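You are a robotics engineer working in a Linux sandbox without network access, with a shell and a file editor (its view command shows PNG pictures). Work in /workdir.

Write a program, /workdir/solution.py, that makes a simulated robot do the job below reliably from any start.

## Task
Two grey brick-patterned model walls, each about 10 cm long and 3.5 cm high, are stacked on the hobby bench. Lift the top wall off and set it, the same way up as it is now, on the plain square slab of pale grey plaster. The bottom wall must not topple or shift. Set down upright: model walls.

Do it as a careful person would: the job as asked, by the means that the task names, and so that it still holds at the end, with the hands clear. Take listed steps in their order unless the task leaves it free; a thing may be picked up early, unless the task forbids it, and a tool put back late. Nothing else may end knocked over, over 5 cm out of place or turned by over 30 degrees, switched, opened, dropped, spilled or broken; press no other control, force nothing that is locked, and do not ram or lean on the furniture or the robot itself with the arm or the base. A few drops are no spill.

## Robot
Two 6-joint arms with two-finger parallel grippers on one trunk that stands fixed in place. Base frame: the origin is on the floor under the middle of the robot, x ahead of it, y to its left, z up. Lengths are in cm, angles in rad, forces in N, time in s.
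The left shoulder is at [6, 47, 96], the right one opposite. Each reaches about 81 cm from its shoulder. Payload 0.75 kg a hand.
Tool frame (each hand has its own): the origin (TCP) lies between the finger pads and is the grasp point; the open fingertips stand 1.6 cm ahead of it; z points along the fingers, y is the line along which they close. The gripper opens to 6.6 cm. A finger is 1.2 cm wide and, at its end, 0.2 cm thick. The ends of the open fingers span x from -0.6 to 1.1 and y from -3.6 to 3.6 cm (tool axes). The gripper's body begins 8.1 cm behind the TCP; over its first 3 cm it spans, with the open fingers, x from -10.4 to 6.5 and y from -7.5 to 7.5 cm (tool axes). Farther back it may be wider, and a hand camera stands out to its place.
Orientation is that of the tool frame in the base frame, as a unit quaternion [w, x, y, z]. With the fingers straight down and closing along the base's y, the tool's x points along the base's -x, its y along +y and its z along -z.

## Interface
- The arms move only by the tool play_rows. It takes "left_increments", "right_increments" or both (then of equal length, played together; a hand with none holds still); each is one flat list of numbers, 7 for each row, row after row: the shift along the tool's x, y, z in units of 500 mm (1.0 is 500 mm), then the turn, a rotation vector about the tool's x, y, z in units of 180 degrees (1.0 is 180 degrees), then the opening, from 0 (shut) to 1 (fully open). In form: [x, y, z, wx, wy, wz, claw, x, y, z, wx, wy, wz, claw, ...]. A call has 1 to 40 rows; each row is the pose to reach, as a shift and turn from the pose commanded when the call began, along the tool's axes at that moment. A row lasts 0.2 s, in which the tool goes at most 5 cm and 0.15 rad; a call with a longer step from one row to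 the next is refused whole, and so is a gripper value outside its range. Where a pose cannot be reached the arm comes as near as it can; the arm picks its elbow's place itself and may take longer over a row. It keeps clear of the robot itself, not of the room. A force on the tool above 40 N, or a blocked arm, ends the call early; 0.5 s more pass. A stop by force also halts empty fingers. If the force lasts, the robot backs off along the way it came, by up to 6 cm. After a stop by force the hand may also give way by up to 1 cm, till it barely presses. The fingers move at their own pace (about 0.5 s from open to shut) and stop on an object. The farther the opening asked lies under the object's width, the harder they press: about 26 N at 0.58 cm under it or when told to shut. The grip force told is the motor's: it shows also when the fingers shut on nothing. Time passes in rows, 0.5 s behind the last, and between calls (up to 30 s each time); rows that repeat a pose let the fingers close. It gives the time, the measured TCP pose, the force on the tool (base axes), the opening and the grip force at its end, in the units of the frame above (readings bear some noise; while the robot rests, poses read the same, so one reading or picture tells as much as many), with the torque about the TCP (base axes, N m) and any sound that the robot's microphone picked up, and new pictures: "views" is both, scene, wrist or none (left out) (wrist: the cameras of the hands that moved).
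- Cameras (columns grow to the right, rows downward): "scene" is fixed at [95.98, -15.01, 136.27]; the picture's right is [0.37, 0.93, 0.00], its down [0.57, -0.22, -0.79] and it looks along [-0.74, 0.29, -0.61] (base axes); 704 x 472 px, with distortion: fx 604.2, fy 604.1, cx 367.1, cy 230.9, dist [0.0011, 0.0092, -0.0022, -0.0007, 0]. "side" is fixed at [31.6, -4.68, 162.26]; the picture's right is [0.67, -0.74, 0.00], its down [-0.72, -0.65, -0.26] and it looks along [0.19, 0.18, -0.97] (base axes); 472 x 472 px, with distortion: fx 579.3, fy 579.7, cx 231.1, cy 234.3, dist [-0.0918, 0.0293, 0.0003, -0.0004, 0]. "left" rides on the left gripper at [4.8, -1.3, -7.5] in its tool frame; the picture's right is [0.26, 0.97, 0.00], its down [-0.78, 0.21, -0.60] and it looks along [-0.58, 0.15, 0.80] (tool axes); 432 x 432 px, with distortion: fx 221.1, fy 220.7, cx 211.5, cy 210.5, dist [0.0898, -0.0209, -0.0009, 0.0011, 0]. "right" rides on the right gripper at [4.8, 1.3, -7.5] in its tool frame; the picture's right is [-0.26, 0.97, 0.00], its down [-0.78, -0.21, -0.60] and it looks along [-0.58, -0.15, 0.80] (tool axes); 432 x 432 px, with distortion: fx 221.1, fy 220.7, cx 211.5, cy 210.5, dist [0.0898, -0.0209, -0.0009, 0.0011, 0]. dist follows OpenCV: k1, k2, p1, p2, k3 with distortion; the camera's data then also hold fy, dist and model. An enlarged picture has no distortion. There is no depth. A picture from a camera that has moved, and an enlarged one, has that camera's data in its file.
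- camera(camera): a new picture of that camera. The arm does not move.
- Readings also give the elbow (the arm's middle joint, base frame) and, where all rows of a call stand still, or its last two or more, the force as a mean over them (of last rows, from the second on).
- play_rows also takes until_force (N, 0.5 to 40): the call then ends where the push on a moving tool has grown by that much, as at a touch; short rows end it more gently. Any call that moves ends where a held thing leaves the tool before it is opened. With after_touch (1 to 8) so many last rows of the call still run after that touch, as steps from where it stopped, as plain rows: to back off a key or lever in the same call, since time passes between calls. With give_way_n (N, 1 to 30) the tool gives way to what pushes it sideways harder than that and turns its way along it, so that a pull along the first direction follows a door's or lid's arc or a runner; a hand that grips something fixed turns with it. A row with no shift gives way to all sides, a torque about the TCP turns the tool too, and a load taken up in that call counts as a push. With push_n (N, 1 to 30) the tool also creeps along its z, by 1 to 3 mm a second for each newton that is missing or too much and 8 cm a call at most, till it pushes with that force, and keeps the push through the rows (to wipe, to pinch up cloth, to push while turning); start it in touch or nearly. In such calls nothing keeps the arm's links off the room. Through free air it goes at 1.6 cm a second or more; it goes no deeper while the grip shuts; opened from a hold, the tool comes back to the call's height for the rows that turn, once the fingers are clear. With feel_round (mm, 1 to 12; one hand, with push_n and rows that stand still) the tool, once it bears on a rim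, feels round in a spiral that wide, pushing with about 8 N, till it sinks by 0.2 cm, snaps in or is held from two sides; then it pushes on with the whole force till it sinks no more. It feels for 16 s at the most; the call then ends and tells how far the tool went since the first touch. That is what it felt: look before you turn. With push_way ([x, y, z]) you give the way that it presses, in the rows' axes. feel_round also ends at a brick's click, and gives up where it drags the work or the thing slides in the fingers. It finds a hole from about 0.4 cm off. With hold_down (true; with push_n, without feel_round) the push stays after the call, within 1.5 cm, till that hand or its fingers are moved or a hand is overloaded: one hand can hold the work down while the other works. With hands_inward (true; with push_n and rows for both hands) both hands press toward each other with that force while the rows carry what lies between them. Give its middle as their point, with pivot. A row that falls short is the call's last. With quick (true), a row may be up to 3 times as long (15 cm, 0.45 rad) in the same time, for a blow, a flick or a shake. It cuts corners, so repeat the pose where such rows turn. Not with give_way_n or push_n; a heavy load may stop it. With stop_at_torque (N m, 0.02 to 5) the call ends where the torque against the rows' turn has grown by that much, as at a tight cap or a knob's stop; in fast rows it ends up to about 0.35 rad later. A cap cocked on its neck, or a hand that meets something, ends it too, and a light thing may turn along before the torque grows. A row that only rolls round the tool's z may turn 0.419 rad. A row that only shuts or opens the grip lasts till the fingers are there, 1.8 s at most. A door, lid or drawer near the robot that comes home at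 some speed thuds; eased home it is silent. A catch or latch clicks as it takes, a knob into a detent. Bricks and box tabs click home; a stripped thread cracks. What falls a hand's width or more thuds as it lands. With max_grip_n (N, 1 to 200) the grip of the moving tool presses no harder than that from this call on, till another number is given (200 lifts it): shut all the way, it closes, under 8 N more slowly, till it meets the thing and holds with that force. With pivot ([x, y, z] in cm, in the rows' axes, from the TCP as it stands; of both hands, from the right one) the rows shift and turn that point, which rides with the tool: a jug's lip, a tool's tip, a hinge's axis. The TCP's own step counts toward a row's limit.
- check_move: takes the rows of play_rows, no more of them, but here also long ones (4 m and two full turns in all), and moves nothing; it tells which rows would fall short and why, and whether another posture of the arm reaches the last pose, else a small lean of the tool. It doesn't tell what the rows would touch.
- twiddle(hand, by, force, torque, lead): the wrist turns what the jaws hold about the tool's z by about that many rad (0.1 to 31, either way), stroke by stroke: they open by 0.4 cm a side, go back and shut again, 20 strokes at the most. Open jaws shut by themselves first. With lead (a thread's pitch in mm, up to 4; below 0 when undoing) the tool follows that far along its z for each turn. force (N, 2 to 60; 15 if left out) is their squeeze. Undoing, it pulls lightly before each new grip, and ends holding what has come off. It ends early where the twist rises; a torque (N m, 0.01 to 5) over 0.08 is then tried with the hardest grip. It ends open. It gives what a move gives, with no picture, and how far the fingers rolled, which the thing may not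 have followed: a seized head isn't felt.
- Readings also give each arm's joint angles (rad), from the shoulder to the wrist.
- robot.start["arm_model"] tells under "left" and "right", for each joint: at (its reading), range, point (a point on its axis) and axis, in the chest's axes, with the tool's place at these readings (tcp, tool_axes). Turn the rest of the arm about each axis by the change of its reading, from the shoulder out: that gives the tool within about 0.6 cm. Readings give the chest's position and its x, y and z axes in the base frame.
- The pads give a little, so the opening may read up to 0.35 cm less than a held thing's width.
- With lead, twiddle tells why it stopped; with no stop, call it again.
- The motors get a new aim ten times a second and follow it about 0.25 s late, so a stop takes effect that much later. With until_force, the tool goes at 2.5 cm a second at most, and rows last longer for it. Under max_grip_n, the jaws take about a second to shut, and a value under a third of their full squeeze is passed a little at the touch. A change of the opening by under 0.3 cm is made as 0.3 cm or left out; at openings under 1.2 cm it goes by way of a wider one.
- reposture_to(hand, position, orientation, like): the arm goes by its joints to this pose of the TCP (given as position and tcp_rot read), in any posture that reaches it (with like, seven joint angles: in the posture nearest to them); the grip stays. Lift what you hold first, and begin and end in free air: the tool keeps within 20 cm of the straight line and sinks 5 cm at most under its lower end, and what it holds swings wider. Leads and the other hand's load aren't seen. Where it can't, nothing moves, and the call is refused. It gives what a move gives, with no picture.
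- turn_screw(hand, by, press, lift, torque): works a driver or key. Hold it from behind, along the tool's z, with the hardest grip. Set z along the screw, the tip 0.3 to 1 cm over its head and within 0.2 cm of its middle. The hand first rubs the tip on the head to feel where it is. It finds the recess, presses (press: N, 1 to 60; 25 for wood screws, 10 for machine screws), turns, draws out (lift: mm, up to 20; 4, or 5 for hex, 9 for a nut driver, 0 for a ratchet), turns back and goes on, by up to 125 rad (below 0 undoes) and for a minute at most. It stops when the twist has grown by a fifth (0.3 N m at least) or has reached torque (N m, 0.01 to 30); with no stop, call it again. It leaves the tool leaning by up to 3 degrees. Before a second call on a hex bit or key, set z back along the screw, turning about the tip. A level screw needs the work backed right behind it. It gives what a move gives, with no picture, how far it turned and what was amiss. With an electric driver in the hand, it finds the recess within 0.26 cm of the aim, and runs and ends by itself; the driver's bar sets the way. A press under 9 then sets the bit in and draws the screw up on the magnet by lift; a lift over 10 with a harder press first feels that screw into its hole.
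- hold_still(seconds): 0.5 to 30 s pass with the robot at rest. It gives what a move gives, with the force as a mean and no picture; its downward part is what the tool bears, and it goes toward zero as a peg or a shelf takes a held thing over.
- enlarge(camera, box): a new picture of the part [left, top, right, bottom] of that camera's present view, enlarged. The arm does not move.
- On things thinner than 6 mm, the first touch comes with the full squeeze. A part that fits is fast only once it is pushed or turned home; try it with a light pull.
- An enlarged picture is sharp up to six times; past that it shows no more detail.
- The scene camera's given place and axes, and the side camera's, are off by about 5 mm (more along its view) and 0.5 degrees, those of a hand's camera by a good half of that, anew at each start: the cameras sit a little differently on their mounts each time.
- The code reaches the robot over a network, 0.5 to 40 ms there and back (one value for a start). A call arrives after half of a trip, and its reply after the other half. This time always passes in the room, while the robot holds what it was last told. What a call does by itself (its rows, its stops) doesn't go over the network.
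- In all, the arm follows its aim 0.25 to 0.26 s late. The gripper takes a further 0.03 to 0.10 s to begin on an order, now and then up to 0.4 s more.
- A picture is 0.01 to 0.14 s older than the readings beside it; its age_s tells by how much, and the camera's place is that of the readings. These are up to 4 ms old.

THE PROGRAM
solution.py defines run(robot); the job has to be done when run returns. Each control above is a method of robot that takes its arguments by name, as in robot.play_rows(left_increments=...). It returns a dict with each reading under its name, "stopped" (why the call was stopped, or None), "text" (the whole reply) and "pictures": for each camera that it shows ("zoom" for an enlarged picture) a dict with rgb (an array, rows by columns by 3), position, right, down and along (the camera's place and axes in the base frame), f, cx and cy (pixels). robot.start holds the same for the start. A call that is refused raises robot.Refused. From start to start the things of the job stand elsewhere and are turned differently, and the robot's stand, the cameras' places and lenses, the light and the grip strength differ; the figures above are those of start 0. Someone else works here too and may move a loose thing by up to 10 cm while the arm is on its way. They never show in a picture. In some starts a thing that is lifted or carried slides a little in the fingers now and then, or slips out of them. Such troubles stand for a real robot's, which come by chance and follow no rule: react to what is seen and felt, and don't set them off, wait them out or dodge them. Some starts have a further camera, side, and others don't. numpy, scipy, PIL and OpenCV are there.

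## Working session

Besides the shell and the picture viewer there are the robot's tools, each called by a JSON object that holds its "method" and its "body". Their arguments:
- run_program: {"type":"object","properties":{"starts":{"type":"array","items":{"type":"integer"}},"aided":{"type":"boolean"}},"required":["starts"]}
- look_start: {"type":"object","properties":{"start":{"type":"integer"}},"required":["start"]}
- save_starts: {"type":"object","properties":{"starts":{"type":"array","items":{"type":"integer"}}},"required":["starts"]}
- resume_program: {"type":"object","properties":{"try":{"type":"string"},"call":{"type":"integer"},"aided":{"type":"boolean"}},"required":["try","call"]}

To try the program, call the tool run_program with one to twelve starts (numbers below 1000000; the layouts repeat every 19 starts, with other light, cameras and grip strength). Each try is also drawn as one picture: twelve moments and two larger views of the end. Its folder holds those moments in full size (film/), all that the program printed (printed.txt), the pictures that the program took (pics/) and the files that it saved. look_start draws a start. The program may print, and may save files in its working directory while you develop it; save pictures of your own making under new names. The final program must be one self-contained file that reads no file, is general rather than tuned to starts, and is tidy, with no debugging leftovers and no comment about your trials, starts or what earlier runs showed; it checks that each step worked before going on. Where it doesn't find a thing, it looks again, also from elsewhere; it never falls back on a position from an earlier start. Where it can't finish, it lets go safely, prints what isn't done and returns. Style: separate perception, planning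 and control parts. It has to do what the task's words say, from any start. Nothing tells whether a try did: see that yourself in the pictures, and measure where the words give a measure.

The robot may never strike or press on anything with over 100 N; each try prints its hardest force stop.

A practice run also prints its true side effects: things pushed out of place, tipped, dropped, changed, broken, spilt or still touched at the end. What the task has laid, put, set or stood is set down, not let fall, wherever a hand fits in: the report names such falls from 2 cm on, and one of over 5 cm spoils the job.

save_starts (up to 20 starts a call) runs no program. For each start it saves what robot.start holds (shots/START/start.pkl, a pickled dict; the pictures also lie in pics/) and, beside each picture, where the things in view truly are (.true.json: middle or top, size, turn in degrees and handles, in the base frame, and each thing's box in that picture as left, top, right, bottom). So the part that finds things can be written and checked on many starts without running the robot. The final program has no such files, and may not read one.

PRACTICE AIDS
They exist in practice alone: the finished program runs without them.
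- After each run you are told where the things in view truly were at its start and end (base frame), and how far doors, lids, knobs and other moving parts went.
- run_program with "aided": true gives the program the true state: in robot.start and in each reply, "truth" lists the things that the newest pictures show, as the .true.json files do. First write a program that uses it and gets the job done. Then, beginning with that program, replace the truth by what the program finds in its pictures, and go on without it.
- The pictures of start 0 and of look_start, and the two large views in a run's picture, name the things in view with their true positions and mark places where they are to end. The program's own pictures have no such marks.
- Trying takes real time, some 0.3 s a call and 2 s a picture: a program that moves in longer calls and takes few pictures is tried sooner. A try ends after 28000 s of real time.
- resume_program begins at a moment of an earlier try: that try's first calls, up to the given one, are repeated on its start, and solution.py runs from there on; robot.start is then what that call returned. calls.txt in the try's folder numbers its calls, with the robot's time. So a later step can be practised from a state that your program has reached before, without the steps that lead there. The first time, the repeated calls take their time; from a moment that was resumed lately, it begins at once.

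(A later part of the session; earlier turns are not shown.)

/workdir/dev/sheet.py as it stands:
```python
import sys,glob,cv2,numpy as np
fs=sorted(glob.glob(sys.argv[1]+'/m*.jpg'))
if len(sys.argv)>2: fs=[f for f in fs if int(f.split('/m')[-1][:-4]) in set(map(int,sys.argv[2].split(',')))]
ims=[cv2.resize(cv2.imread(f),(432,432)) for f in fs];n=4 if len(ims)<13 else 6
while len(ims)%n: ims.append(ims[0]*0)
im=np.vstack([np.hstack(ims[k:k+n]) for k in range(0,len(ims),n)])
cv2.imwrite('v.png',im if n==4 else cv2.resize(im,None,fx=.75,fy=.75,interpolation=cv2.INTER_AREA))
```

{"method": "run_program", "body": {"starts": [0,1,2,5,6,7], "aided": true}}

```text
start 0: the program ran to its end; ended at 55 s after 37 calls; force stops 0; side effects: none; picture: runs/008_start0/film.png
truly, at the start (base frame, cm): model wall middle [54.7, 15.0, 85.4], turned -90.0 degrees; plaster model base middle [54.9, 0.8, 80.9], turned -88.0 degrees; model wall middle [54.7, 15.0, 81.8], turned -90.0 degrees
truly, at the end (base frame, cm): model wall middle [54.9, 0.6, 83.6], turned -52.0 degrees; plaster model base middle [54.9, 0.8, 80.9], turned -88.0 degrees; model wall middle [54.7, 15.0, 81.8], turned -90.0 degrees
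, 0), ([54.7, 15.0, 81.8], -90.0, 0)]
   measure#9 wall shift [ 0.09  0.04 -0.42] turn [ 1.21  1.48 -0.76] agreed 0.77
   truth [([55.7, 1.0, 85.1], -52.0, 2), ([54.9, 0.8, 80.9], -88.0, 0), ([54.7, 15.0, 81.8], -90.0, 0)]
   measure#10 slab shift [-0.02  0.03 -0.01] turn [ 0.12 -0.13  0.24] agreed 1.00
  t=36.5 left rows 2 at [54.95  1.04 85.93] err [ 0.08  0.09 -0.16] dq [-2  2  1  1 -3 -1] way [ 1 -1  1 -1 -1  1] mid [  1 -31  -7   2  -4   4] slack 6.2 F [20.7, -17.1, -5.0] w 2.09
  t=37.6 left rows 1 at [54.64  0.9  85.67] err [-0.23 -0.05 -0.12] dq [ 3 -2  7 -1 -2  7] way [ 1  1  1  1 -1 -1] mid [  1 -31  -7   2  -4   4] slack 6.2 F [2.7, -0.7, 3.7] w 2.09
depth -1.2 lag -0.12223312454507318
  t=38.7 left rows 1 at [54.69  0.88 85.53] err [-0.19 -0.07  0.04] dq [ 3 -4  5 -4  0 10] way [ 1  1  1  1 -1 -1] mid [  1 -31  -7   2  -4   4] slack 6.2 F [-3.2, 4.7, 3.9] w 2.09
depth -0.8999999999999999 lag 0.037506869090000894
  t=39.8 left rows 1 at [54.71  0.87 85.21] err [-0.16 -0.09  0.01] dq [ 3 -2  3 -4  0 13] way [ 1  1  1  1 -1 -1] mid [  1 -31  -7   2  -4   4] slack 6.2 F [-1.2, 1.3, 4.5] w 2.09
depth -0.5999999999999999 lag 0.014285465077614523
  t=40.9 left rows 1 at [54.78  0.79 85.23] err [-0.09 -0.16  0.34] dq [ 3 -6  1 -3 -1  9] way [ 1  1  1  1 -1 -1] mid [  1 -31  -7   2  -4   4] slack 6.3 F [-2.6, 2.1, 6.0] w 2.09
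depth -0.2999999999999998 lag 0.33911722557051593
  t=42.1 left rows 1 at [54.81  0.74 85.25] err [-0.06 -0.22  0.65] dq [  3 -10   1  -1  -1   7] way [ 1  1  1  1 -1 -1] mid [  1 -31  -7   2  -4   4] slack 6.3 F [2.1, -2.1, 6.7] w 2.09
depth 2.220446049250313e-16 lag 0.6525482666784657
  t=43.6 grip 3.0: width 2.99 force 0.1 at [54.85  0.75 85.29]
  t=45.3 grip 6.6: width 6.6 force 0.0 at [54.84  0.79 85.26]
  t=47.6 left rows 7 at [53.    3.09 89.34] err [ 0.04 -0.03  0.08] dq [ 1  0 -3 -8  0  6] way [-1 -1  1 -1  1 -1] mid [  0 -31  -5   8  -5  -1] slack 8.7 F [16.6, -14.8, -4.0] w 6.6
  t=50.2 left rows 8 at [48.48  8.51 94.64] err [-0.1 -0.   0.3] dq [ 0 -8  6 10 -5 -3] way [-1 -1  1  1  1 -1] mid [  0 -25 -10   0  -1   1] slack 14.2 F [14.6, -13.1, -2.3] w 6.6
   truth [([54.9, 0.6, 83.6], -52.0, 0), ([54.9, 0.8, 80.9], -88.0, 0), ([54.7, 15.0, 81.8], -90.0, 0)]
   measure#11 wall shift [ 0.14 -0.44 -0.09] turn [-0.34  0.56  0.07] agreed 0.92
  t=55.0 left rows 18 at [ 32.83  41.98 106.7 ] err [-0.16 -0.02  0.7 ] dq [  0 -24  -2   2  -2  -4] way [-1 -1  1 -1  1  1] mid [ 0 -7 -9 -2  1  4] slack 20.4 F [11.8, -2.6, 3.5] w 6.6

start 1: the program ran to its end; ended at 50 s after 33 calls; force stops 0; side effects: none; picture: runs/008_start1/film.png
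truly, at the start (base frame, cm): model wall middle [51.9, 5.0, 85.4], turned -90.0 degrees; plaster model base middle [62.9, -4.4, 80.9], turned 16.0 degrees; model wall middle [51.9, 5.0, 81.8], turned -90.0 degrees; rechargeable battery middle [77.4, 24.5, 83.0], turned -90.0 degrees
truly, at the end (base frame, cm): model wall middle [63.1, -4.2, 83.6], turned -120.0 degrees; plaster model base middle [62.9, -4.4, 80.9], turned 16.0 degrees; model wall middle [51.9, 5.0, 81.8], turned -90.0 degrees; dice tower middle [57.5, 69.5, 88.5], turned 0.0 degrees
   1   7] slack 4.6 F [23.6, 13.6, -6.2] w 2.08
   truth [([62.6, -4.3, 84.6], -120.0, 12), ([62.9, -4.4, 80.9], 16.0, 0), ([51.9, 5.0, 81.8], -90.0, 0)]
   measure#7 wall shift [-0.05 -0.06 -0.76] turn [-6.61  3.78 -1.74] agreed 0.89
   truth [([62.6, -4.3, 84.6], -120.0, 12), ([62.9, -4.4, 80.9], 16.0, 0), ([51.9, 5.0, 81.8], -90.0, 0)]
   measure#8 slab shift [ 0.03 -0.16 -0.08] turn [-0.18  0.19  0.11] agreed 0.94
place 1.3457997095389842 [62.38 -4.42 83.6 ] 1.0471975511965976
  t=32.8 right rows 2 at [61.72 -5.94 86.79] err [ 0.16 -0.17  0.34] dq [ -2  -5  -2 -12   3  18] way [-1  1 -1 -1  1  1] mid [  1 -26  -9   9  -1  -6] slack 4.5 F [-22.5, -11.5, 2.6] w 2.08
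   truth [([62.9, -4.4, 84.6], -120.0, 12), ([62.9, -4.4, 80.9], 16.0, 0), ([51.9, 5.0, 81.8], -90.0, 0)]
   measure#9 wall shift [-0.04 -0.05 -0.76] turn [-6.53  3.83 -1.76] agreed 0.90
   truth [([62.9, -4.4, 84.6], -120.0, 12), ([62.9, -4.4, 80.9], 16.0, 0), ([51.9, 5.0, 81.8], -90.0, 0)]
   measure#10 slab shift [ 0.02 -0.04  0.03] turn [ 0.14  0.07 -0.05] agreed 0.96
  t=34.6 right rows 1 at [61.79 -5.83 86.51] err [0.15 0.13 0.46] dq [ 1 -3 -4  4 -5 -2] way [-1  1  1  1 -1 -1] mid [  0 -24  -6   6   2  -5] slack 4.6 F [3.1, 1.4, 7.6] w 2.08
  t=35.7 right rows 1 at [61.82 -5.88 86.46] err [0.17 0.08 0.71] dq [-1 -7 -5  6  0 -4] way [-1  1  1  1 -1 -1] mid [  0 -24  -6   6   2  -5] slack 4.6 F [-15.1, -7.4, 8.7] w 2.08
depth -1.2 lag 0.7067831385593764
  t=37.0 grip 3.0: width 2.98 force 0.0 at [61.63 -6.08 85.15]
  t=38.4 grip 6.6: width 6.6 force 0.1 at [61.62 -6.2  84.9 ]
  t=40.5 right rows 6 at [59.98 -8.74 88.46] err [-0.15  0.07 -0.44] dq [  1   6   1   8   3 -12] way [-1 -1  1  1  1 -1] mid [ -1 -28  -7   0   0   4] slack 6.9 F [20.5, 11.7, -5.4] w 6.6
  t=43.0 right rows 8 at [ 56.64 -14.77  93.64] err [0.07 0.09 0.18] dq [ 2 -1 -4 -8 -3 14] way [-1 -1  1  1  1 -1] mid [ -2 -28  -4   6   2  -7] slack 11.7 F [16.9, 9.1, -3.9] w 6.6
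   truth [([63.1, -4.2, 83.6], -120.0, 0), ([62.9, -4.4, 80.9], 16.0, 0), ([51.9, 5.0, 81.8], -90.0, 0)]
   measure#11 wall shift [ 0.33  0.26 -0.15] turn [-0.19  0.53  0.26] agreed 0.90
  t=44.6 right rows 2 at [ 56.39 -15.2   95.09] err [-0.01 -0.02  0.09] dq [-1 -2  2  6  0 -7] way [-1 -1  1 -1  1  1] mid [ -2 -26  -5   2   2  -2] slack 11.7 F [16.6, 7.1, -4.9] w 6.6
  t=49.6 right rows 20 at [ 32.74 -42.14 106.76] err [-0.26 -0.15  0.76] dq [ -3 -23  -3  -1   5  -3] way [-1 -1  1 -1  1  1] mid [ 0 -9 -2  3 -2  0] slack 19.4 F [9.9, 1.4, 2.0] w 6.6

start 2: the program ran to its end; ended at 54 s after 35 calls; force stops 0; side effects: none; picture: runs/008_start2/film.png
truly, at the start (base frame, cm): model wall middle [61.7, 15.0, 85.4], turned -90.0 degrees; plaster model base middle [53.5, 0.2, 80.9], turned 146.0 degrees; model wall middle [61.7, 15.0, 81.8], turned -90.0 degrees
truly, at the end (base frame, cm): model wall middle [53.7, 0.2, 83.6], turned -68.0 degrees; plaster model base middle [53.5, 0.2, 80.9], turned 146.0 degrees; model wall middle [61.7, 15.0, 81.8], turned -90.0 degrees
 1 -1 -1] mid [ -1 -29  -8   4   1  -1] slack 7.3 F [-13.2, 10.9, 3.7] w 2.1
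  t=34.7 left rows 1 at [53.11  2.46 85.63] err [0.02 0.01 0.02] dq [-2  1 -3  3  5 -4] way [ 1  1 -1  1  1 -1] mid [ -1 -29  -8   4   1  -1] slack 7.3 F [-14.4, 12.1, 2.6] w 2.1
depth -1.2 lag 0.01828126766753546
  t=35.9 left rows 1 at [53.32  2.35 85.57] err [ 0.24 -0.11  0.26] dq [ -2   3 -13  -2   4   3] way [ 1  1 -1  1 -1 -1] mid [ -1 -29  -8   4   1  -1] slack 7.3 F [0.4, 0.1, 3.4] w 2.1
depth -0.8999999999999999 lag 0.2551571288988783
  t=37.0 left rows 1 at [53.25  2.46 85.16] err [ 0.17 -0.    0.15] dq [-2  0 -3  4 -2  0] way [ 1  1  1  1 -1 -1] mid [ -1 -29  -8   4   1  -1] slack 7.3 F [1.9, -1.7, 3.9] w 2.1
depth -0.5999999999999999 lag 0.1463491418105265
  t=38.1 left rows 1 at [53.2   2.47 84.63] err [ 0.11  0.02 -0.09] dq [-2  4 -4  3  0  1] way [ 1  1  1  1 -1 -1] mid [ -1 -29  -8   4   1  -1] slack 7.3 F [-0.8, 1.0, 4.3] w 2.1
depth -0.2999999999999998 lag -0.08589728229887594
  t=39.3 left rows 1 at [53.21  2.48 84.43] err [0.12 0.02 0.02] dq [-2  1 -2  3 -1  2] way [ 1  1  1  1 -1 -1] mid [ -1 -29  -8   4   1  -1] slack 7.3 F [-0.3, 1.3, 5.3] w 2.1
depth 2.220446049250313e-16 lag 0.018099516009940197
  t=40.4 left rows 1 at [53.2   2.35 84.5 ] err [ 0.12 -0.11  0.38] dq [ 0 -4 -3  1 -2  3] way [ 1  1  1  1 -1 -1] mid [ -1 -29  -8   4   1  -1] slack 7.4 F [0.8, 1.0, 6.9] w 2.1
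depth 0.30000000000000027 lag 0.37973667673165634
  t=41.8 grip 3.0: width 3.0 force 0.1 at [53.16  2.36 84.26]
  t=43.1 grip 6.6: width 6.59 force 0.0 at [53.17  2.39 84.22]
  t=45.5 left rows 7 at [52.12  5.12 88.42] err [ 0.09 -0.04  0.2 ] dq [-1  0 -8 -8  7  8] way [-1 -1  1 -1  1 -1] mid [ -1 -29  -2  10  -4  -8] slack 9.7 F [15.6, -13.4, -6.6] w 6.59
  t=48.0 left rows 8 at [49.51 11.57 93.84] err [ 0.04 -0.04  0.42] dq [-1 -6 -2  3  3  0] way [-1 -1  1  1  1 -1] mid [  0 -25   0   7  -6  -7] slack 14.4 F [13.2, -10.1, -4.6] w 6.59
   truth [([53.7, 0.2, 83.6], -68.0, 0), ([53.5, 0.2, 80.9], 146.0, 0), ([61.7, 15.0, 81.8], -90.0, 0)]
   measure#11 wall shift [ 0.13 -0.34  0.13] turn [-0.07  0.49 -1.21] agreed 0.96
  t=49.6 left rows 2 at [49.25 12.09 95.07] err [-0.06  0.06  0.07] dq [ -2  -4   6  10  -1 -14] way [-1 -1  1 -1  1  1] mid [  1 -22  -5   0  -6   3] slack 14.5 F [13.5, -8.1, -3.9] w 6.59
  t=54.4 left rows 19 at [ 32.8   41.94 106.46] err [-0.19 -0.04  0.45] dq [  4 -21   3  -2  -5   5] way [-1 -1  1 -1  1  1] mid [-2 -7 -7  2 -2 -1] slack 20.6 F [9.2, -2.5, 2.0] w 6.59

start 5: the program ran to its end; ended at 26 s after 16 calls; force stops 0; side effects: none; picture: runs/008_start5/film.png
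truly, at the start (base frame, cm): model wall middle [67.2, 15.0, 85.4], turned -90.0 degrees; plaster model base middle [58.6, -2.8, 80.9], turned 174.0 degrees; model wall middle [67.2, 15.0, 81.8], turned -90.0 degrees; dice tower middle [57.5, 79.5, 88.5], turned 0.0 degrees; nickel middle [52.9, 98.5, 80.5], turned 111.0 degrees; quarter middle [56.5, 97.9, 80.5], turned 19.0 degrees; dime middle [54.3, 102.9, 80.5], turned 44.0 degrees
truly, at the end (base frame, cm): model wall middle [67.0, 14.9, 85.4], turned -87.0 degrees; plaster model base middle [58.6, -2.8, 80.9], turned 174.0 degrees; model wall middle [67.2, 15.0, 81.8], turned -90.0 degrees; robot figure middle [80.0, 16.5, 83.0], turned -90.0 degrees; print tray middle [80.0, 16.5, 80.6], turned -90.0 degrees; owl figure middle [80.0, 23.0, 82.9], turned -90.0 degrees; golem figure middle [80.0, 10.0, 82.6], turned -90.0 degrees; die middle [77.5, 2.0, 80.8], turned -90.0 degrees; rechargeable battery middle [77.4, 34.5, 83.0], turned -90.0 degrees; die middle [78.5, -3.0, 80.8], turned -70.0 degrees; rechargeable battery middle [77.4, 38.5, 83.0], turned -90.0 degrees; alkaline battery middle [81.6, 38.5, 83.0], turned -90.0 degrees; die middle [77.5, -8.0, 80.8], turned -50.0 degrees; battery rack middle [79.5, 40.5, 80.9], turned -90.0 degrees; rechargeable battery middle [77.4, 42.5, 83.0], turned -90.0 degrees; paint pot middle [91.0, 0.0, 82.5], turned -90.0 degrees
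-3   2] slack 19.9 F [13.3, 4.1, 5.7] w 6.6
  t=7.3 sync left moved [ 0.01  0.01 -0.03] None
  t=13.4 left rows 26 at [62.85 23.86 93.  ] err [-0.09  0.1  -1.15] dq [  1  10  13  -7 -13   2] way [ 1  1 -1  1 -1 -1] mid [ -1 -23 -10   5   4  -2] slack 5.9 F [-23.6, 4.5, -0.1] w 6.6
   truth [([67.2, 15.0, 85.4], -90.0, 0), ([58.6, -2.8, 80.9], 174.0, 0), ([67.2, 15.0, 81.8], -90.0, 0)]
   measure#1 stack shift [ 1.31  2.47 -0.17] turn [ 0.78  0.31 -0.41] agreed 0.74
grasp left far True tilt 51 off 0.7 skew 19
  t=15.9 left rows 6 at [64.37 17.04 89.31] err [-0.06  0.13 -0.35] dq [-2  6 -2 -2  6 -6] way [ 1  1 -1 -1 -1  1] mid [  1 -27  -8   7   0   3] slack 3.6 F [-14.8, 3.9, 3.8] w 6.6
   truth [([67.2, 15.0, 85.4], -90.0, 0), ([58.6, -2.8, 80.9], 174.0, 0), ([67.2, 15.0, 81.8], -90.0, 0)]
   measure#2 stack shift [ 0.11  0.04 -0.1 ] turn [ 0.01  0.13 -0.08] agreed 0.72
  t=18.4 left rows 6 at [65.5  14.22 85.94] err [-0.01  0.11 -0.21] dq [-2  5 -3  1  4 -4] way [ 1  1 -1 -1 -1  1] mid [  2 -31  -6   6  -3   6] slack 2.1 F [-31.7, 9.9, 3.6] w 6.6
  t=19.5 left rows 1 at [65.47 13.96 86.  ] err [-0.04 -0.14 -0.16] dq [ 3  3 -1 -1 -3  7] way [ 1 -1  1 -1 -1  1] mid [  0 -33  -5   6  -1   1] slack 2.1 F [21.5, -5.6, -6.2] w 6.6
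  t=20.6 left rows 1 at [65.42 14.04 85.93] err [-0.09 -0.06 -0.23] dq [ 2  0  7  1 -5  3] way [-1 -1  1 -1  1 -1] mid [ -1 -33 -11   5   2  -1] slack 2.1 F [31.4, -8.5, -7.0] w 6.6
   truth [([67.2, 15.0, 85.4], -90.0, 0), ([58.6, -2.8, 80.9], 174.0, 0), ([67.2, 15.0, 81.8], -90.0, 0)]
   measure#3 stack shift [ 0.04 -0.04  0.07] turn [-0.26  0.13 -0.11] agreed 0.77
  t=22.1 left rows 1 at [65.6  14.08 86.48] err [ 0.05 -0.    0.32] dq [-1 -1 -8  1  7 -3] way [-1  1 -1  1  1 -1] mid [  0 -32  -5   4  -3   0] slack 2.0 F [-7.5, 1.5, 2.8] w 6.6
  t=23.2 left rows 1 at [65.62 14.29 85.91] err [ 0.07  0.21 -0.24] dq [-3 -1 10  6 -8 -5] way [-1  1  1  1 -1  1] mid [  2 -32 -13   0   3   4] slack 2.0 F [8.8, -2.3, 3.5] w 6.6
  t=24.3 left rows 1 at [65.38 14.11 85.85] err [-0.18  0.02 -0.3 ] dq [ 1  1  3 -6  4  7] way [ 1  1 -1 -1  1  1] mid [  1 -33 -16   5   0  -1] slack 2.0 F [-26.8, 7.7, 0.1] w 6.6
  t=25.6 grip 3.4: width 3.4 force 0.2 at [65.42 14.06 85.96]
   truth [([67.0, 14.9, 85.4], -87.0, 0), ([58.6, -2.8, 80.9], 174.0, 0), ([67.2, 15.0, 81.8], -90.0, 0)]
   measure#4 stack shift [-0.07  0.06 -0.08] turn [0.74 0.11 0.34] agreed 0.49
   measure#5 stack shift [-0.06  0.06 -0.09] turn [0.9  0.35 0.44] agreed 0.48
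setback not seen

start 6: the program ran to its end; ended at 114 s after 77 calls; force stops 0; side effects: none; picture: runs/008_start6/film.png
truly, at the start (base frame, cm): model wall middle [53.9, 15.0, 85.4], turned -90.0 degrees; plaster model base middle [55.9, -15.6, 80.9], turned 87.0 degrees; model wall middle [53.9, 15.0, 81.8], turned -90.0 degrees
truly, at the end (base frame, cm): model wall middle [56.0, -15.7, 83.6], turned 67.0 degrees; plaster model base middle [55.9, -15.6, 80.9], turned 87.0 degrees; model wall middle [53.9, 15.0, 81.8], turned -90.0 degrees
 rows 1 at [ 57.89 -16.61  85.47] err [ 0.15 -0.15  0.04] dq [ -3  -1   2   5  -5 -12] way [-1  1  1  1 -1 -1] mid [ -1 -29  -6   7   2  -8] slack 13.4 F [3.3, 0.6, 4.3] w 2.09
depth -0.8999999999999999 lag 0.04430733864530234
  t=95.7 right rows 1 at [ 57.86 -16.64  85.19] err [ 0.12 -0.18  0.07] dq [-3 -3  3  3 -6 -6] way [-1  1  1  1 -1 -1] mid [ -1 -29  -6   7   2  -8] slack 13.4 F [1.3, -0.9, 4.0] w 2.09
depth -0.5999999999999999 lag 0.06585868142706786
  t=96.9 right rows 1 at [ 57.86 -16.62  84.86] err [ 0.11 -0.16  0.04] dq [-3 -2  2  3 -5 -8] way [-1  1  1  1 -1 -1] mid [ -1 -29  -6   7   2  -8] slack 13.4 F [1.8, 1.0, 4.0] w 2.09
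depth -0.2999999999999998 lag 0.035611739786685526
  t=98.0 right rows 1 at [ 57.82 -16.63  84.48] err [ 0.08 -0.17 -0.05] dq [-3 -1  3  5 -4 -8] way [-1  1  1  1 -1 -1] mid [ -1 -29  -6   7   2  -8] slack 13.4 F [2.4, 0.4, 4.1] w 2.09
depth 2.220446049250313e-16 lag -0.04893677673793184
  t=99.1 right rows 1 at [ 57.83 -16.6   84.5 ] err [ 0.09 -0.15  0.27] dq [-3 -7  3 -1 -1  0] way [-1  1  1  1 -1 -1] mid [ -1 -29  -6   7   2  -8] slack 13.4 F [-5.3, -1.7, 6.4] w 2.09
depth 0.30000000000000027 lag 0.27503133176687156
  t=100.2 right rows 1 at [ 57.86 -16.53  84.53] err [ 0.12 -0.07  0.61] dq [ -3 -12   2   1   2   0] way [-1  1  1  1 -1 -1] mid [ -1 -29  -6   7   2  -8] slack 13.5 F [-3.4, -2.0, 9.1] w 2.09
depth 0.6000000000000003 lag 0.6057302081120557
  t=101.9 grip 3.0: width 3.0 force 0.1 at [ 57.86 -16.53  84.53]
  t=103.2 grip 6.6: width 6.57 force 0.0 at [ 57.86 -16.53  84.53]
  t=105.7 right rows 7 at [ 56.67 -19.24  88.85] err [-0.03  0.06  0.32] dq [ 1 -6  1  1  1 -6] way [-1 -1  1 -1  1  1] mid [ -2 -24  -6   6   1  -3] slack 15.1 F [15.9, 5.9, -6.4] w 6.57
  t=108.2 right rows 8 at [ 53.99 -25.77  94.21] err [ 0.05 -0.09  0.36] dq [-4 -6  1  8  2 -6] way [-1 -1  1 -1  1  1] mid [  1 -19  -7   0  -1   1] slack 18.3 F [14.2, 4.7, -4.1] w 6.57
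   truth [([56.0, -15.7, 83.6], 67.0, 0), ([55.9, -15.6, 80.9], 87.0, 0), ([53.9, 15.0, 81.8], -90.0, 0)]
   measure#22 wall shift [ 0.21  0.07 -0.04] turn [-0.08  0.04 -0.11] agreed 0.94
  t=109.6 right rows 1 at [ 53.75 -26.04  95.  ] err [-0.13 -0.02 -0.  ] dq [  2  -3   2 -11   1   5] way [-1 -1 -1 -1  1  1] mid [  0 -17  -8   9  -1  -2] slack 18.3 F [-1.3, 1.5, -8.7] w 6.57
  t=114.5 right rows 20 at [ 32.81 -41.85 106.35] err [-0.21  0.15  0.35] dq [ -1 -17   3  11  -4  -9] way [ 1 -1  1 -1  1  1] mid [  1  -4 -11   0   1   5] slack 21.2 F [9.9, 2.1, 3.9] w 6.57

start 7: the program ran to its end; ended at 57 s after 38 calls; force stops 0; side effects: none; picture: runs/008_start7/film.png
truly, at the start (base frame, cm): model wall middle [58.0, 5.0, 85.4], turned -90.0 degrees; plaster model base middle [63.1, -8.8, 80.9], turned -94.0 degrees; model wall middle [58.0, 5.0, 81.8], turned -90.0 degrees
truly, at the end (base frame, cm): model wall middle [63.7, -8.4, 83.6], turned -123.0 degrees; plaster model base middle [63.1, -8.8, 80.9], turned -94.0 degrees; model wall middle [58.0, 5.0, 81.8], turned -92.0 degrees
-0.05482937599870463
  t=37.0 right rows 1 at [ 62.54 -10.19  85.27] err [-0.13  0.19  0.13] dq [ 3 -3  4 12  0 -8] way [ 1  1 -1  1  1 -1] mid [  1 -29  -4   7   1   0] slack 8.1 F [-10.0, -4.0, 5.2] w 2.09
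depth -0.8999999999999999 lag 0.13239911777548352
  t=38.1 right rows 1 at [ 62.49 -10.21  84.75] err [-0.18  0.18 -0.09] dq [ 3  0  4 12  1 -8] way [ 1  1 -1  1  1 -1] mid [  1 -29  -4   7   1   0] slack 8.0 F [-11.4, -5.6, 6.2] w 2.09
depth -0.5999999999999999 lag -0.0909420895382651
  t=39.3 right rows 1 at [ 62.48 -10.2   84.4 ] err [-0.19  0.18 -0.14] dq [ 3  1  3  7  2 -2] way [ 1  1 -1  1 -1 -1] mid [  1 -29  -4   7   1   0] slack 8.0 F [-17.0, -7.7, 6.8] w 2.09
depth -0.2999999999999998 lag -0.13564148829769618
  t=40.4 right rows 1 at [ 62.56 -10.2   84.33] err [-0.11  0.18  0.09] dq [ 3 -2  1  5  0  0] way [ 1  1 -1  1 -1 -1] mid [  1 -29  -4   7   1   0] slack 8.0 F [-15.5, -6.6, 7.9] w 2.09
depth 2.220446049250313e-16 lag 0.09479388130233724
  t=41.5 right rows 1 at [ 62.62 -10.13  84.25] err [-0.05  0.25  0.31] dq [ 3 -3 -3  1  3  2] way [ 1  1 -1  1 -1 -1] mid [  1 -29  -4   7   1   0] slack 8.0 F [-19.0, -8.2, 8.7] w 2.09
depth 0.30000000000000027 lag 0.30999817453065104
  t=42.6 right rows 1 at [ 62.7  -10.08  84.3 ] err [0.03 0.3  0.66] dq [ 3 -7 -4  4  3  2] way [ 1  1 -1  1 -1 -1] mid [  1 -29  -4   7   1   0] slack 8.0 F [-18.3, -7.6, 9.7] w 2.09
depth 0.6000000000000003 lag 0.6576730548571479
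  t=43.9 grip 3.0: width 2.99 force 0.2 at [ 62.63 -10.18  83.74]
  t=45.2 grip 6.6: width 6.59 force 0.0 at [ 62.68 -10.15  83.84]
  t=47.5 right rows 7 at [ 60.96 -12.59  87.74] err [-0.08  0.07 -0.1 ] dq [ 2  1  3  7  0 -3] way [-1 -1  1 -1  1  1] mid [  0 -30  -6   2   1   3] slack 10.5 F [17.9, 9.4, -9.6] w 6.59
  t=50.0 right rows 8 at [ 57.18 -18.31  93.09] err [0.06 0.13 0.35] dq [ 3 -5 -3  0 -5 -2] way [-1 -1  1 -1  1  1] mid [ -3 -26  -4   2   5   4] slack 15.7 F [18.5, 8.4, -7.2] w 6.59
   truth [([63.7, -8.4, 83.6], -123.0, 0), ([63.1, -8.8, 80.9], -94.0, 0), ([58.0, 5.0, 81.8], -92.0, 0)]
   measure#11 wall shift [0.63 0.37 0.29] turn [0.12 0.12 0.99] agreed 0.94
  t=51.8 right rows 3 at [ 56.61 -19.15  95.  ] err [-0.04 -0.05  0.  ] dq [-1 -2  2 -1  0  3] way [-1 -1  1 -1  1  1] mid [ -2 -25  -5   3   5   2] slack 16.0 F [17.8, 7.3, -7.5] w 6.59
  t=56.9 right rows 21 at [ 32.69 -41.88 106.66] err [-0.31  0.09  0.68] dq [  2 -25   1   4   1   3] way [-1 -1  1 -1  1  1] mid [-4 -6 -6  0  4  0] slack 19.8 F [14.1, 2.7, 5.7] w 6.59
```

```bash
cd /workdir && for s in 0 1 2 6 7; do echo "== $s"; grep -E "grasp|place|truth|measure.*wall|grip 0" runs/008_start$s/printed.txt | sed -E 's/truth \[(\(\[[^)]*\)).*/T \1/' | awk '/ T /{t=$0;next}{print $0 (/measure/? t:"")}' | cut -c1-170; done; grep -E "t=|measure" runs/008_start7/printed.txt | sed -n 3,20p | cut -c1-150; python3 dev/sheet.py runs/008_start1 1,3,5,6,7,8,9,11
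```

```text
== 0
grasp left far True tilt 39 off 0.0 skew 0
  t=25.9 grip 0.0: width 2.09 force 25.8 at [55.2  15.11 86.39]
   measure#5 wall shift [0.04 0.03 0.1 ] turn [-0.08  0.18 -0.88] agreed 0.81   T ([54.8, 15.0, 85.5], -90.0, 0)
   measure#6 wall shift [0.04 0.04 0.1 ] turn [-0.02  0.14 -0.79] agreed 0.81   T ([54.8, 15.0, 86.6], -90.0, 0)
place 0.574027563156085 [56.01  0.26 83.6 ] -0.9075712110370514
   measure#7 wall shift [ 0.09  0.03 -0.42] turn [ 1.24  1.48 -0.73] agreed 0.74   T ([55.7, 1.1, 85.8], -53.0, 2)
place 0.574027563156085 [56.01  0.26 83.6 ] -0.9075712110370514
   measure#9 wall shift [ 0.09  0.04 -0.42] turn [ 1.21  1.48 -0.76] agreed 0.77   T ([55.7, 1.0, 85.1], -52.0, 2)
   measure#11 wall shift [ 0.14 -0.44 -0.09] turn [-0.34  0.56  0.07] agreed 0.92   T ([54.9, 0.6, 83.6], -52.0, 0)
== 1
grasp right far False tilt 48 off 0.7 skew 0
  t=24.2 grip 0.0: width 2.08 force 30.6 at [51.38  3.37 86.35]
   measure#5 wall shift [-0.09  0.06  0.06] turn [ 0.34  0.19 -0.35] agreed 0.92   T ([51.8, 5.0, 85.4], -90.0, 0)
   measure#6 wall shift [-0.02 -0.08  0.08] turn [ 0.07 -0.46 -2.21] agreed 0.91   T ([52.0, 5.0, 87.1], -90.0, 0)
place 1.3457997095389842 [62.38 -4.42 83.6 ] 1.0471975511965976
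   measure#7 wall shift [-0.05 -0.06 -0.76] turn [-6.61  3.78 -1.74] agreed 0.89   T ([62.6, -4.3, 84.6], -120.0, 12)
place 1.3457997095389842 [62.38 -4.42 83.6 ] 1.0471975511965976
   measure#9 wall shift [-0.04 -0.05 -0.76] turn [-6.53  3.83 -1.76] agreed 0.90   T ([62.9, -4.4, 84.6], -120.0, 12)
   measure#11 wall shift [ 0.33  0.26 -0.15] turn [-0.19  0.53  0.26] agreed 0.90   T ([63.1, -4.2, 83.6], -120.0, 0)
== 2
grasp left far True tilt 48 off 0.7 skew 4
  t=22.3 grip 0.0: width 2.11 force 33.5 at [62.13 17.59 86.22]
   measure#5 wall shift [ 0.03 -0.02  0.05] turn [-0.08  0.39 -2.01] agreed 0.90   T ([61.7, 15.0, 85.4], -88.0, 1)
   measure#6 wall shift [-0.    0.03 -0.11] turn [ 2.    0.51 -1.89] agreed 0.87   T ([61.6, 14.9, 86.6], -89.0, 1)
place 0.43872772057977066 [53.74  1.55 83.6 ] -1.1868238913561442
   measure#7 wall shift [ 0.04 -0.05 -0.11] turn [ 1.6   1.06 -2.17] agreed 0.89   T ([53.5, 0.8, 86.2], -68.0, 3)
place 0.43872772057977066 [53.74  1.55 83.6 ] -1.1868238913561442
   measure#9 wall shift [ 0.03 -0.03 -0.12] turn [ 1.73  1.12 -2.05] agreed 0.88   T ([53.5, 0.7, 85.6], -69.0, 1)
   measure#11 wall shift [ 0.13 -0.34  0.13] turn [-0.07  0.49 -1.21] agreed 0.96   T ([53.7, 0.2, 83.6], -68.0, 0)
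== 6
grasp left far True tilt 48 off 0.7 skew 0
  t=23.3 grip 0.0: width 2.09 force 26.1 at [54.45 16.57 86.17]
   measure#5 wall shift [-0.09 -0.12  0.04] turn [-0.06 -0.13  0.47] agreed 0.79   T ([53.8, 15.0, 85.4], -90.0, 0)
   measure#6 wall shift [-0.08 -0.22 -0.21] turn [2.39 0.18 0.18] agreed 0.85   T ([53.8, 14.8, 86.4], -90.0, 0)
place 17.18122727490923 [57.  -2.4 81.8] -0.1745329251994332
   measure#7 wall shift [ 0.1  -0.11  0.04] turn [ 0.29 -0.12  0.44] agreed 0.86   T ([55.5, -2.9, 83.6], -12.0, 5)
place 17.18122727490923 [57.  -2.4 81.8] -0.1745329251994332
   measure#9 wall shift [ 0.1  -0.11  0.03] turn [0.2  0.11 0.42] agreed 0.90   T ([55.5, -2.9, 83.8], -12.0, 3)
   measure#11 wall shift [0.59 0.3  0.32] turn [ 0.2  -1.79 -0.72] agreed 0.86   T ([55.6, -3.0, 81.8], -13.0, 0)
   measure#12 wall shift [-2.05 -0.42 -0.14] turn [ 1.23  1.08 -2.64] agreed 0.94   T ([55.6, -3.0, 81.8], -13.0, 0)
grasp right far False tilt 45 off 0.0 skew 9
   measure#13 wall shift [-0.02 -0.29  0.  ] turn [ 0.63 -0.4  -0.08] agreed 0.95   T ([55.6, -3.0, 81.8], -13.0, 0)
   measure#14 wall shift [ 0.   -0.1  -0.08] turn [-0.11  0.05 -0.14] agreed 0.82   T ([55.6, -3.0, 81.8], -13.0, 0)
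   measure#15 wall shift [0.   0.02 0.06] turn [ 0.18 -0.01  0.07] agreed 0.80   T ([55.6, -3.0, 81.8], -13.0, 0)
  t=80.6 grip 0.0: width 2.09 force 26.4 at [56.45 -2.32 82.73]
   measure#16 wall shift [-0.    0.02  0.04] turn [ 0.08  0.17 -0.93] agreed 0.77   T ([55.7, -3.1, 81.8], -8.0, 0)
   measure#17 wall shift [0.02 0.02 0.03] turn [ 0.22  0.07 -0.82] agreed 0.76   T ([55.7, -3.1, 83.2], -8.0, 0)
place 0.15843850748826732 [ 56.81 -14.31  83.6 ] 1.1868238913561442
   measure#18 wall shift [-0.02  0.02  0.17] turn [ 1.61 -0.52 -0.86] agreed 0.62   T ([54.6, -14.2, 86.1], 67.0, 3)
place 0.15843850748826732 [ 56.81 -14.31  83.6 ] 1.1868238913561442
   measure#20 wall shift [-0.    0.03  0.04] turn [ 0.33  0.1  -0.9 ] agreed 0.66   T ([54.7, -14.4, 85.6], 67.0, 0)
   measure#22 wall shift [ 0.21  0.07 -0.04] turn [-0.08  0.04 -0.11] agreed 0.94   T ([56.0, -15.7, 83.6], 67.0, 0)
== 7
grasp right far False tilt 57 off 1.4 skew -19
  t=24.4 grip 0.0: width 2.09 force 27.0 at [57.93  2.75 86.04]
   measure#5 wall shift [ 0.03 -0.02 -0.26] turn [-3.69  1.1   4.34] agreed 0.55   T ([58.5, 5.2, 85.4], -108.0, 1)
   measure#6 wall shift [ 0.04  0.07 -0.04] turn [-1.21  0.47  5.25] agreed 0.61   T ([58.5, 5.1, 86.1], -108.0, 1)
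place 0.8287951596323966 [63.13 -8.74 83.6 ] 0.9773843811168246
   measure#7 wall shift [ 0.22  0.28 -0.06] turn [-1.06  0.83  6.43] agreed 0.71   T ([63.6, -9.0, 86.2], -124.0, 1)
place 0.8287951596323966 [63.13 -8.74 83.6 ] 0.9773843811168246
   measure#9 wall shift [ 0.21  0.25 -0.21] turn [-2.81  1.49  5.77] agreed 0.67   T ([63.6, -9.1, 86.0], -123.0, 0)
   measure#11 wall shift [0.63 0.37 0.29] turn [0.12 0.12 0.99] agreed 0.94   T ([63.7, -8.4, 83.6], -123.0, 0)
  t=7.4 sync right moved [-0.02  0.05  0.12] None
  t=13.8 right rows 27 at [55.01 -7.1  92.83] err [-0.12 -0.17 -1.22] dq [-1 14  8 -3 -3  0] way [-1  1  1  1 -1 -1] mid [  0 -25  -6   2  -3   0] sla
   measure#1 stack shift [-0.93  0.41 -0.1 ] turn [-0.23  2.09  2.12] agreed 0.86
  t=16.4 right rows 7 at [56.6  -0.17 89.26] err [-0.13 -0.07 -0.3 ] dq [  0  -1  12  10  -4 -14] way [ 1  1 -1 -1 -1  1] mid [  0 -25 -15  -5   0  11
   measure#2 stack shift [ 0.21 -0.12 -0.18] turn [-0.27  0.29 -0.08] agreed 0.73
  t=18.9 right rows 6 at [57.89  2.5  85.88] err [-0.01 -0.13 -0.12] dq [ -1   0   0 -12   4  10] way [ 1  1 -1  1 -1  1] mid [  1 -24 -15   4  -3   3
   measure#3 stack shift [0.05 0.04 0.08] turn [0.43 0.05 0.15] agreed 0.86
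  t=20.4 right rows 1 at [57.96  2.8  86.18] err [0.01 0.15 0.18] dq [ 3 -2  0  2 -7 -5] way [ 1  1 -1  1 -1 -1] mid [  0 -23 -15   3   1   7] slack 2
  t=21.5 right rows 1 at [57.89  2.72 86.04] err [-0.06  0.08  0.04] dq [ 1  1 -4 -3  4 11] way [-1  1 -1 -1  1  1] mid [ -1 -24 -12   5  -2  -2] slac
  t=22.8 grip 3.4: width 3.38 force 0.0 at [57.86  2.74 86.01]
   measure#4 stack shift [-0.13 -0.02  0.06] turn [-0.09 -0.33 -0.27] agreed 0.62
  t=24.4 grip 0.0: width 2.09 force 27.0 at [57.93  2.75 86.04]
   measure#5 wall shift [ 0.03 -0.02 -0.26] turn [-3.69  1.1   4.34] agreed 0.55
  t=26.4 right rows 4 at [57.99  2.61 86.56] err [ 0.06 -0.14 -0.88] dq [-2 15 -5 -1  0 -3] way [-1 -1 -1 -1  1  1] mid [  1 -35  -8   5  -2   0] slac
   measure#6 wall shift [ 0.04  0.07 -0.04] turn [-1.21  0.47  5.25] agreed 0.61
  t=31.0 right rows 17 at [ 62.48 -10.78  86.94] err [0.14 0.08 0.2 ] dq [ 0  1 -7 -1 -1  3] way [-1 -1  1  1 -1 -1] mid [  0 -36  -3   6  -1  -2] sla
   measure#7 wall shift [ 0.22  0.28 -0.06] turn [-1.06  0.83  6.43] agreed 0.71
   measure#8 slab shift [0.32 0.47 0.12] turn [ 0.48 -0.31  0.58] agreed 0.96
```

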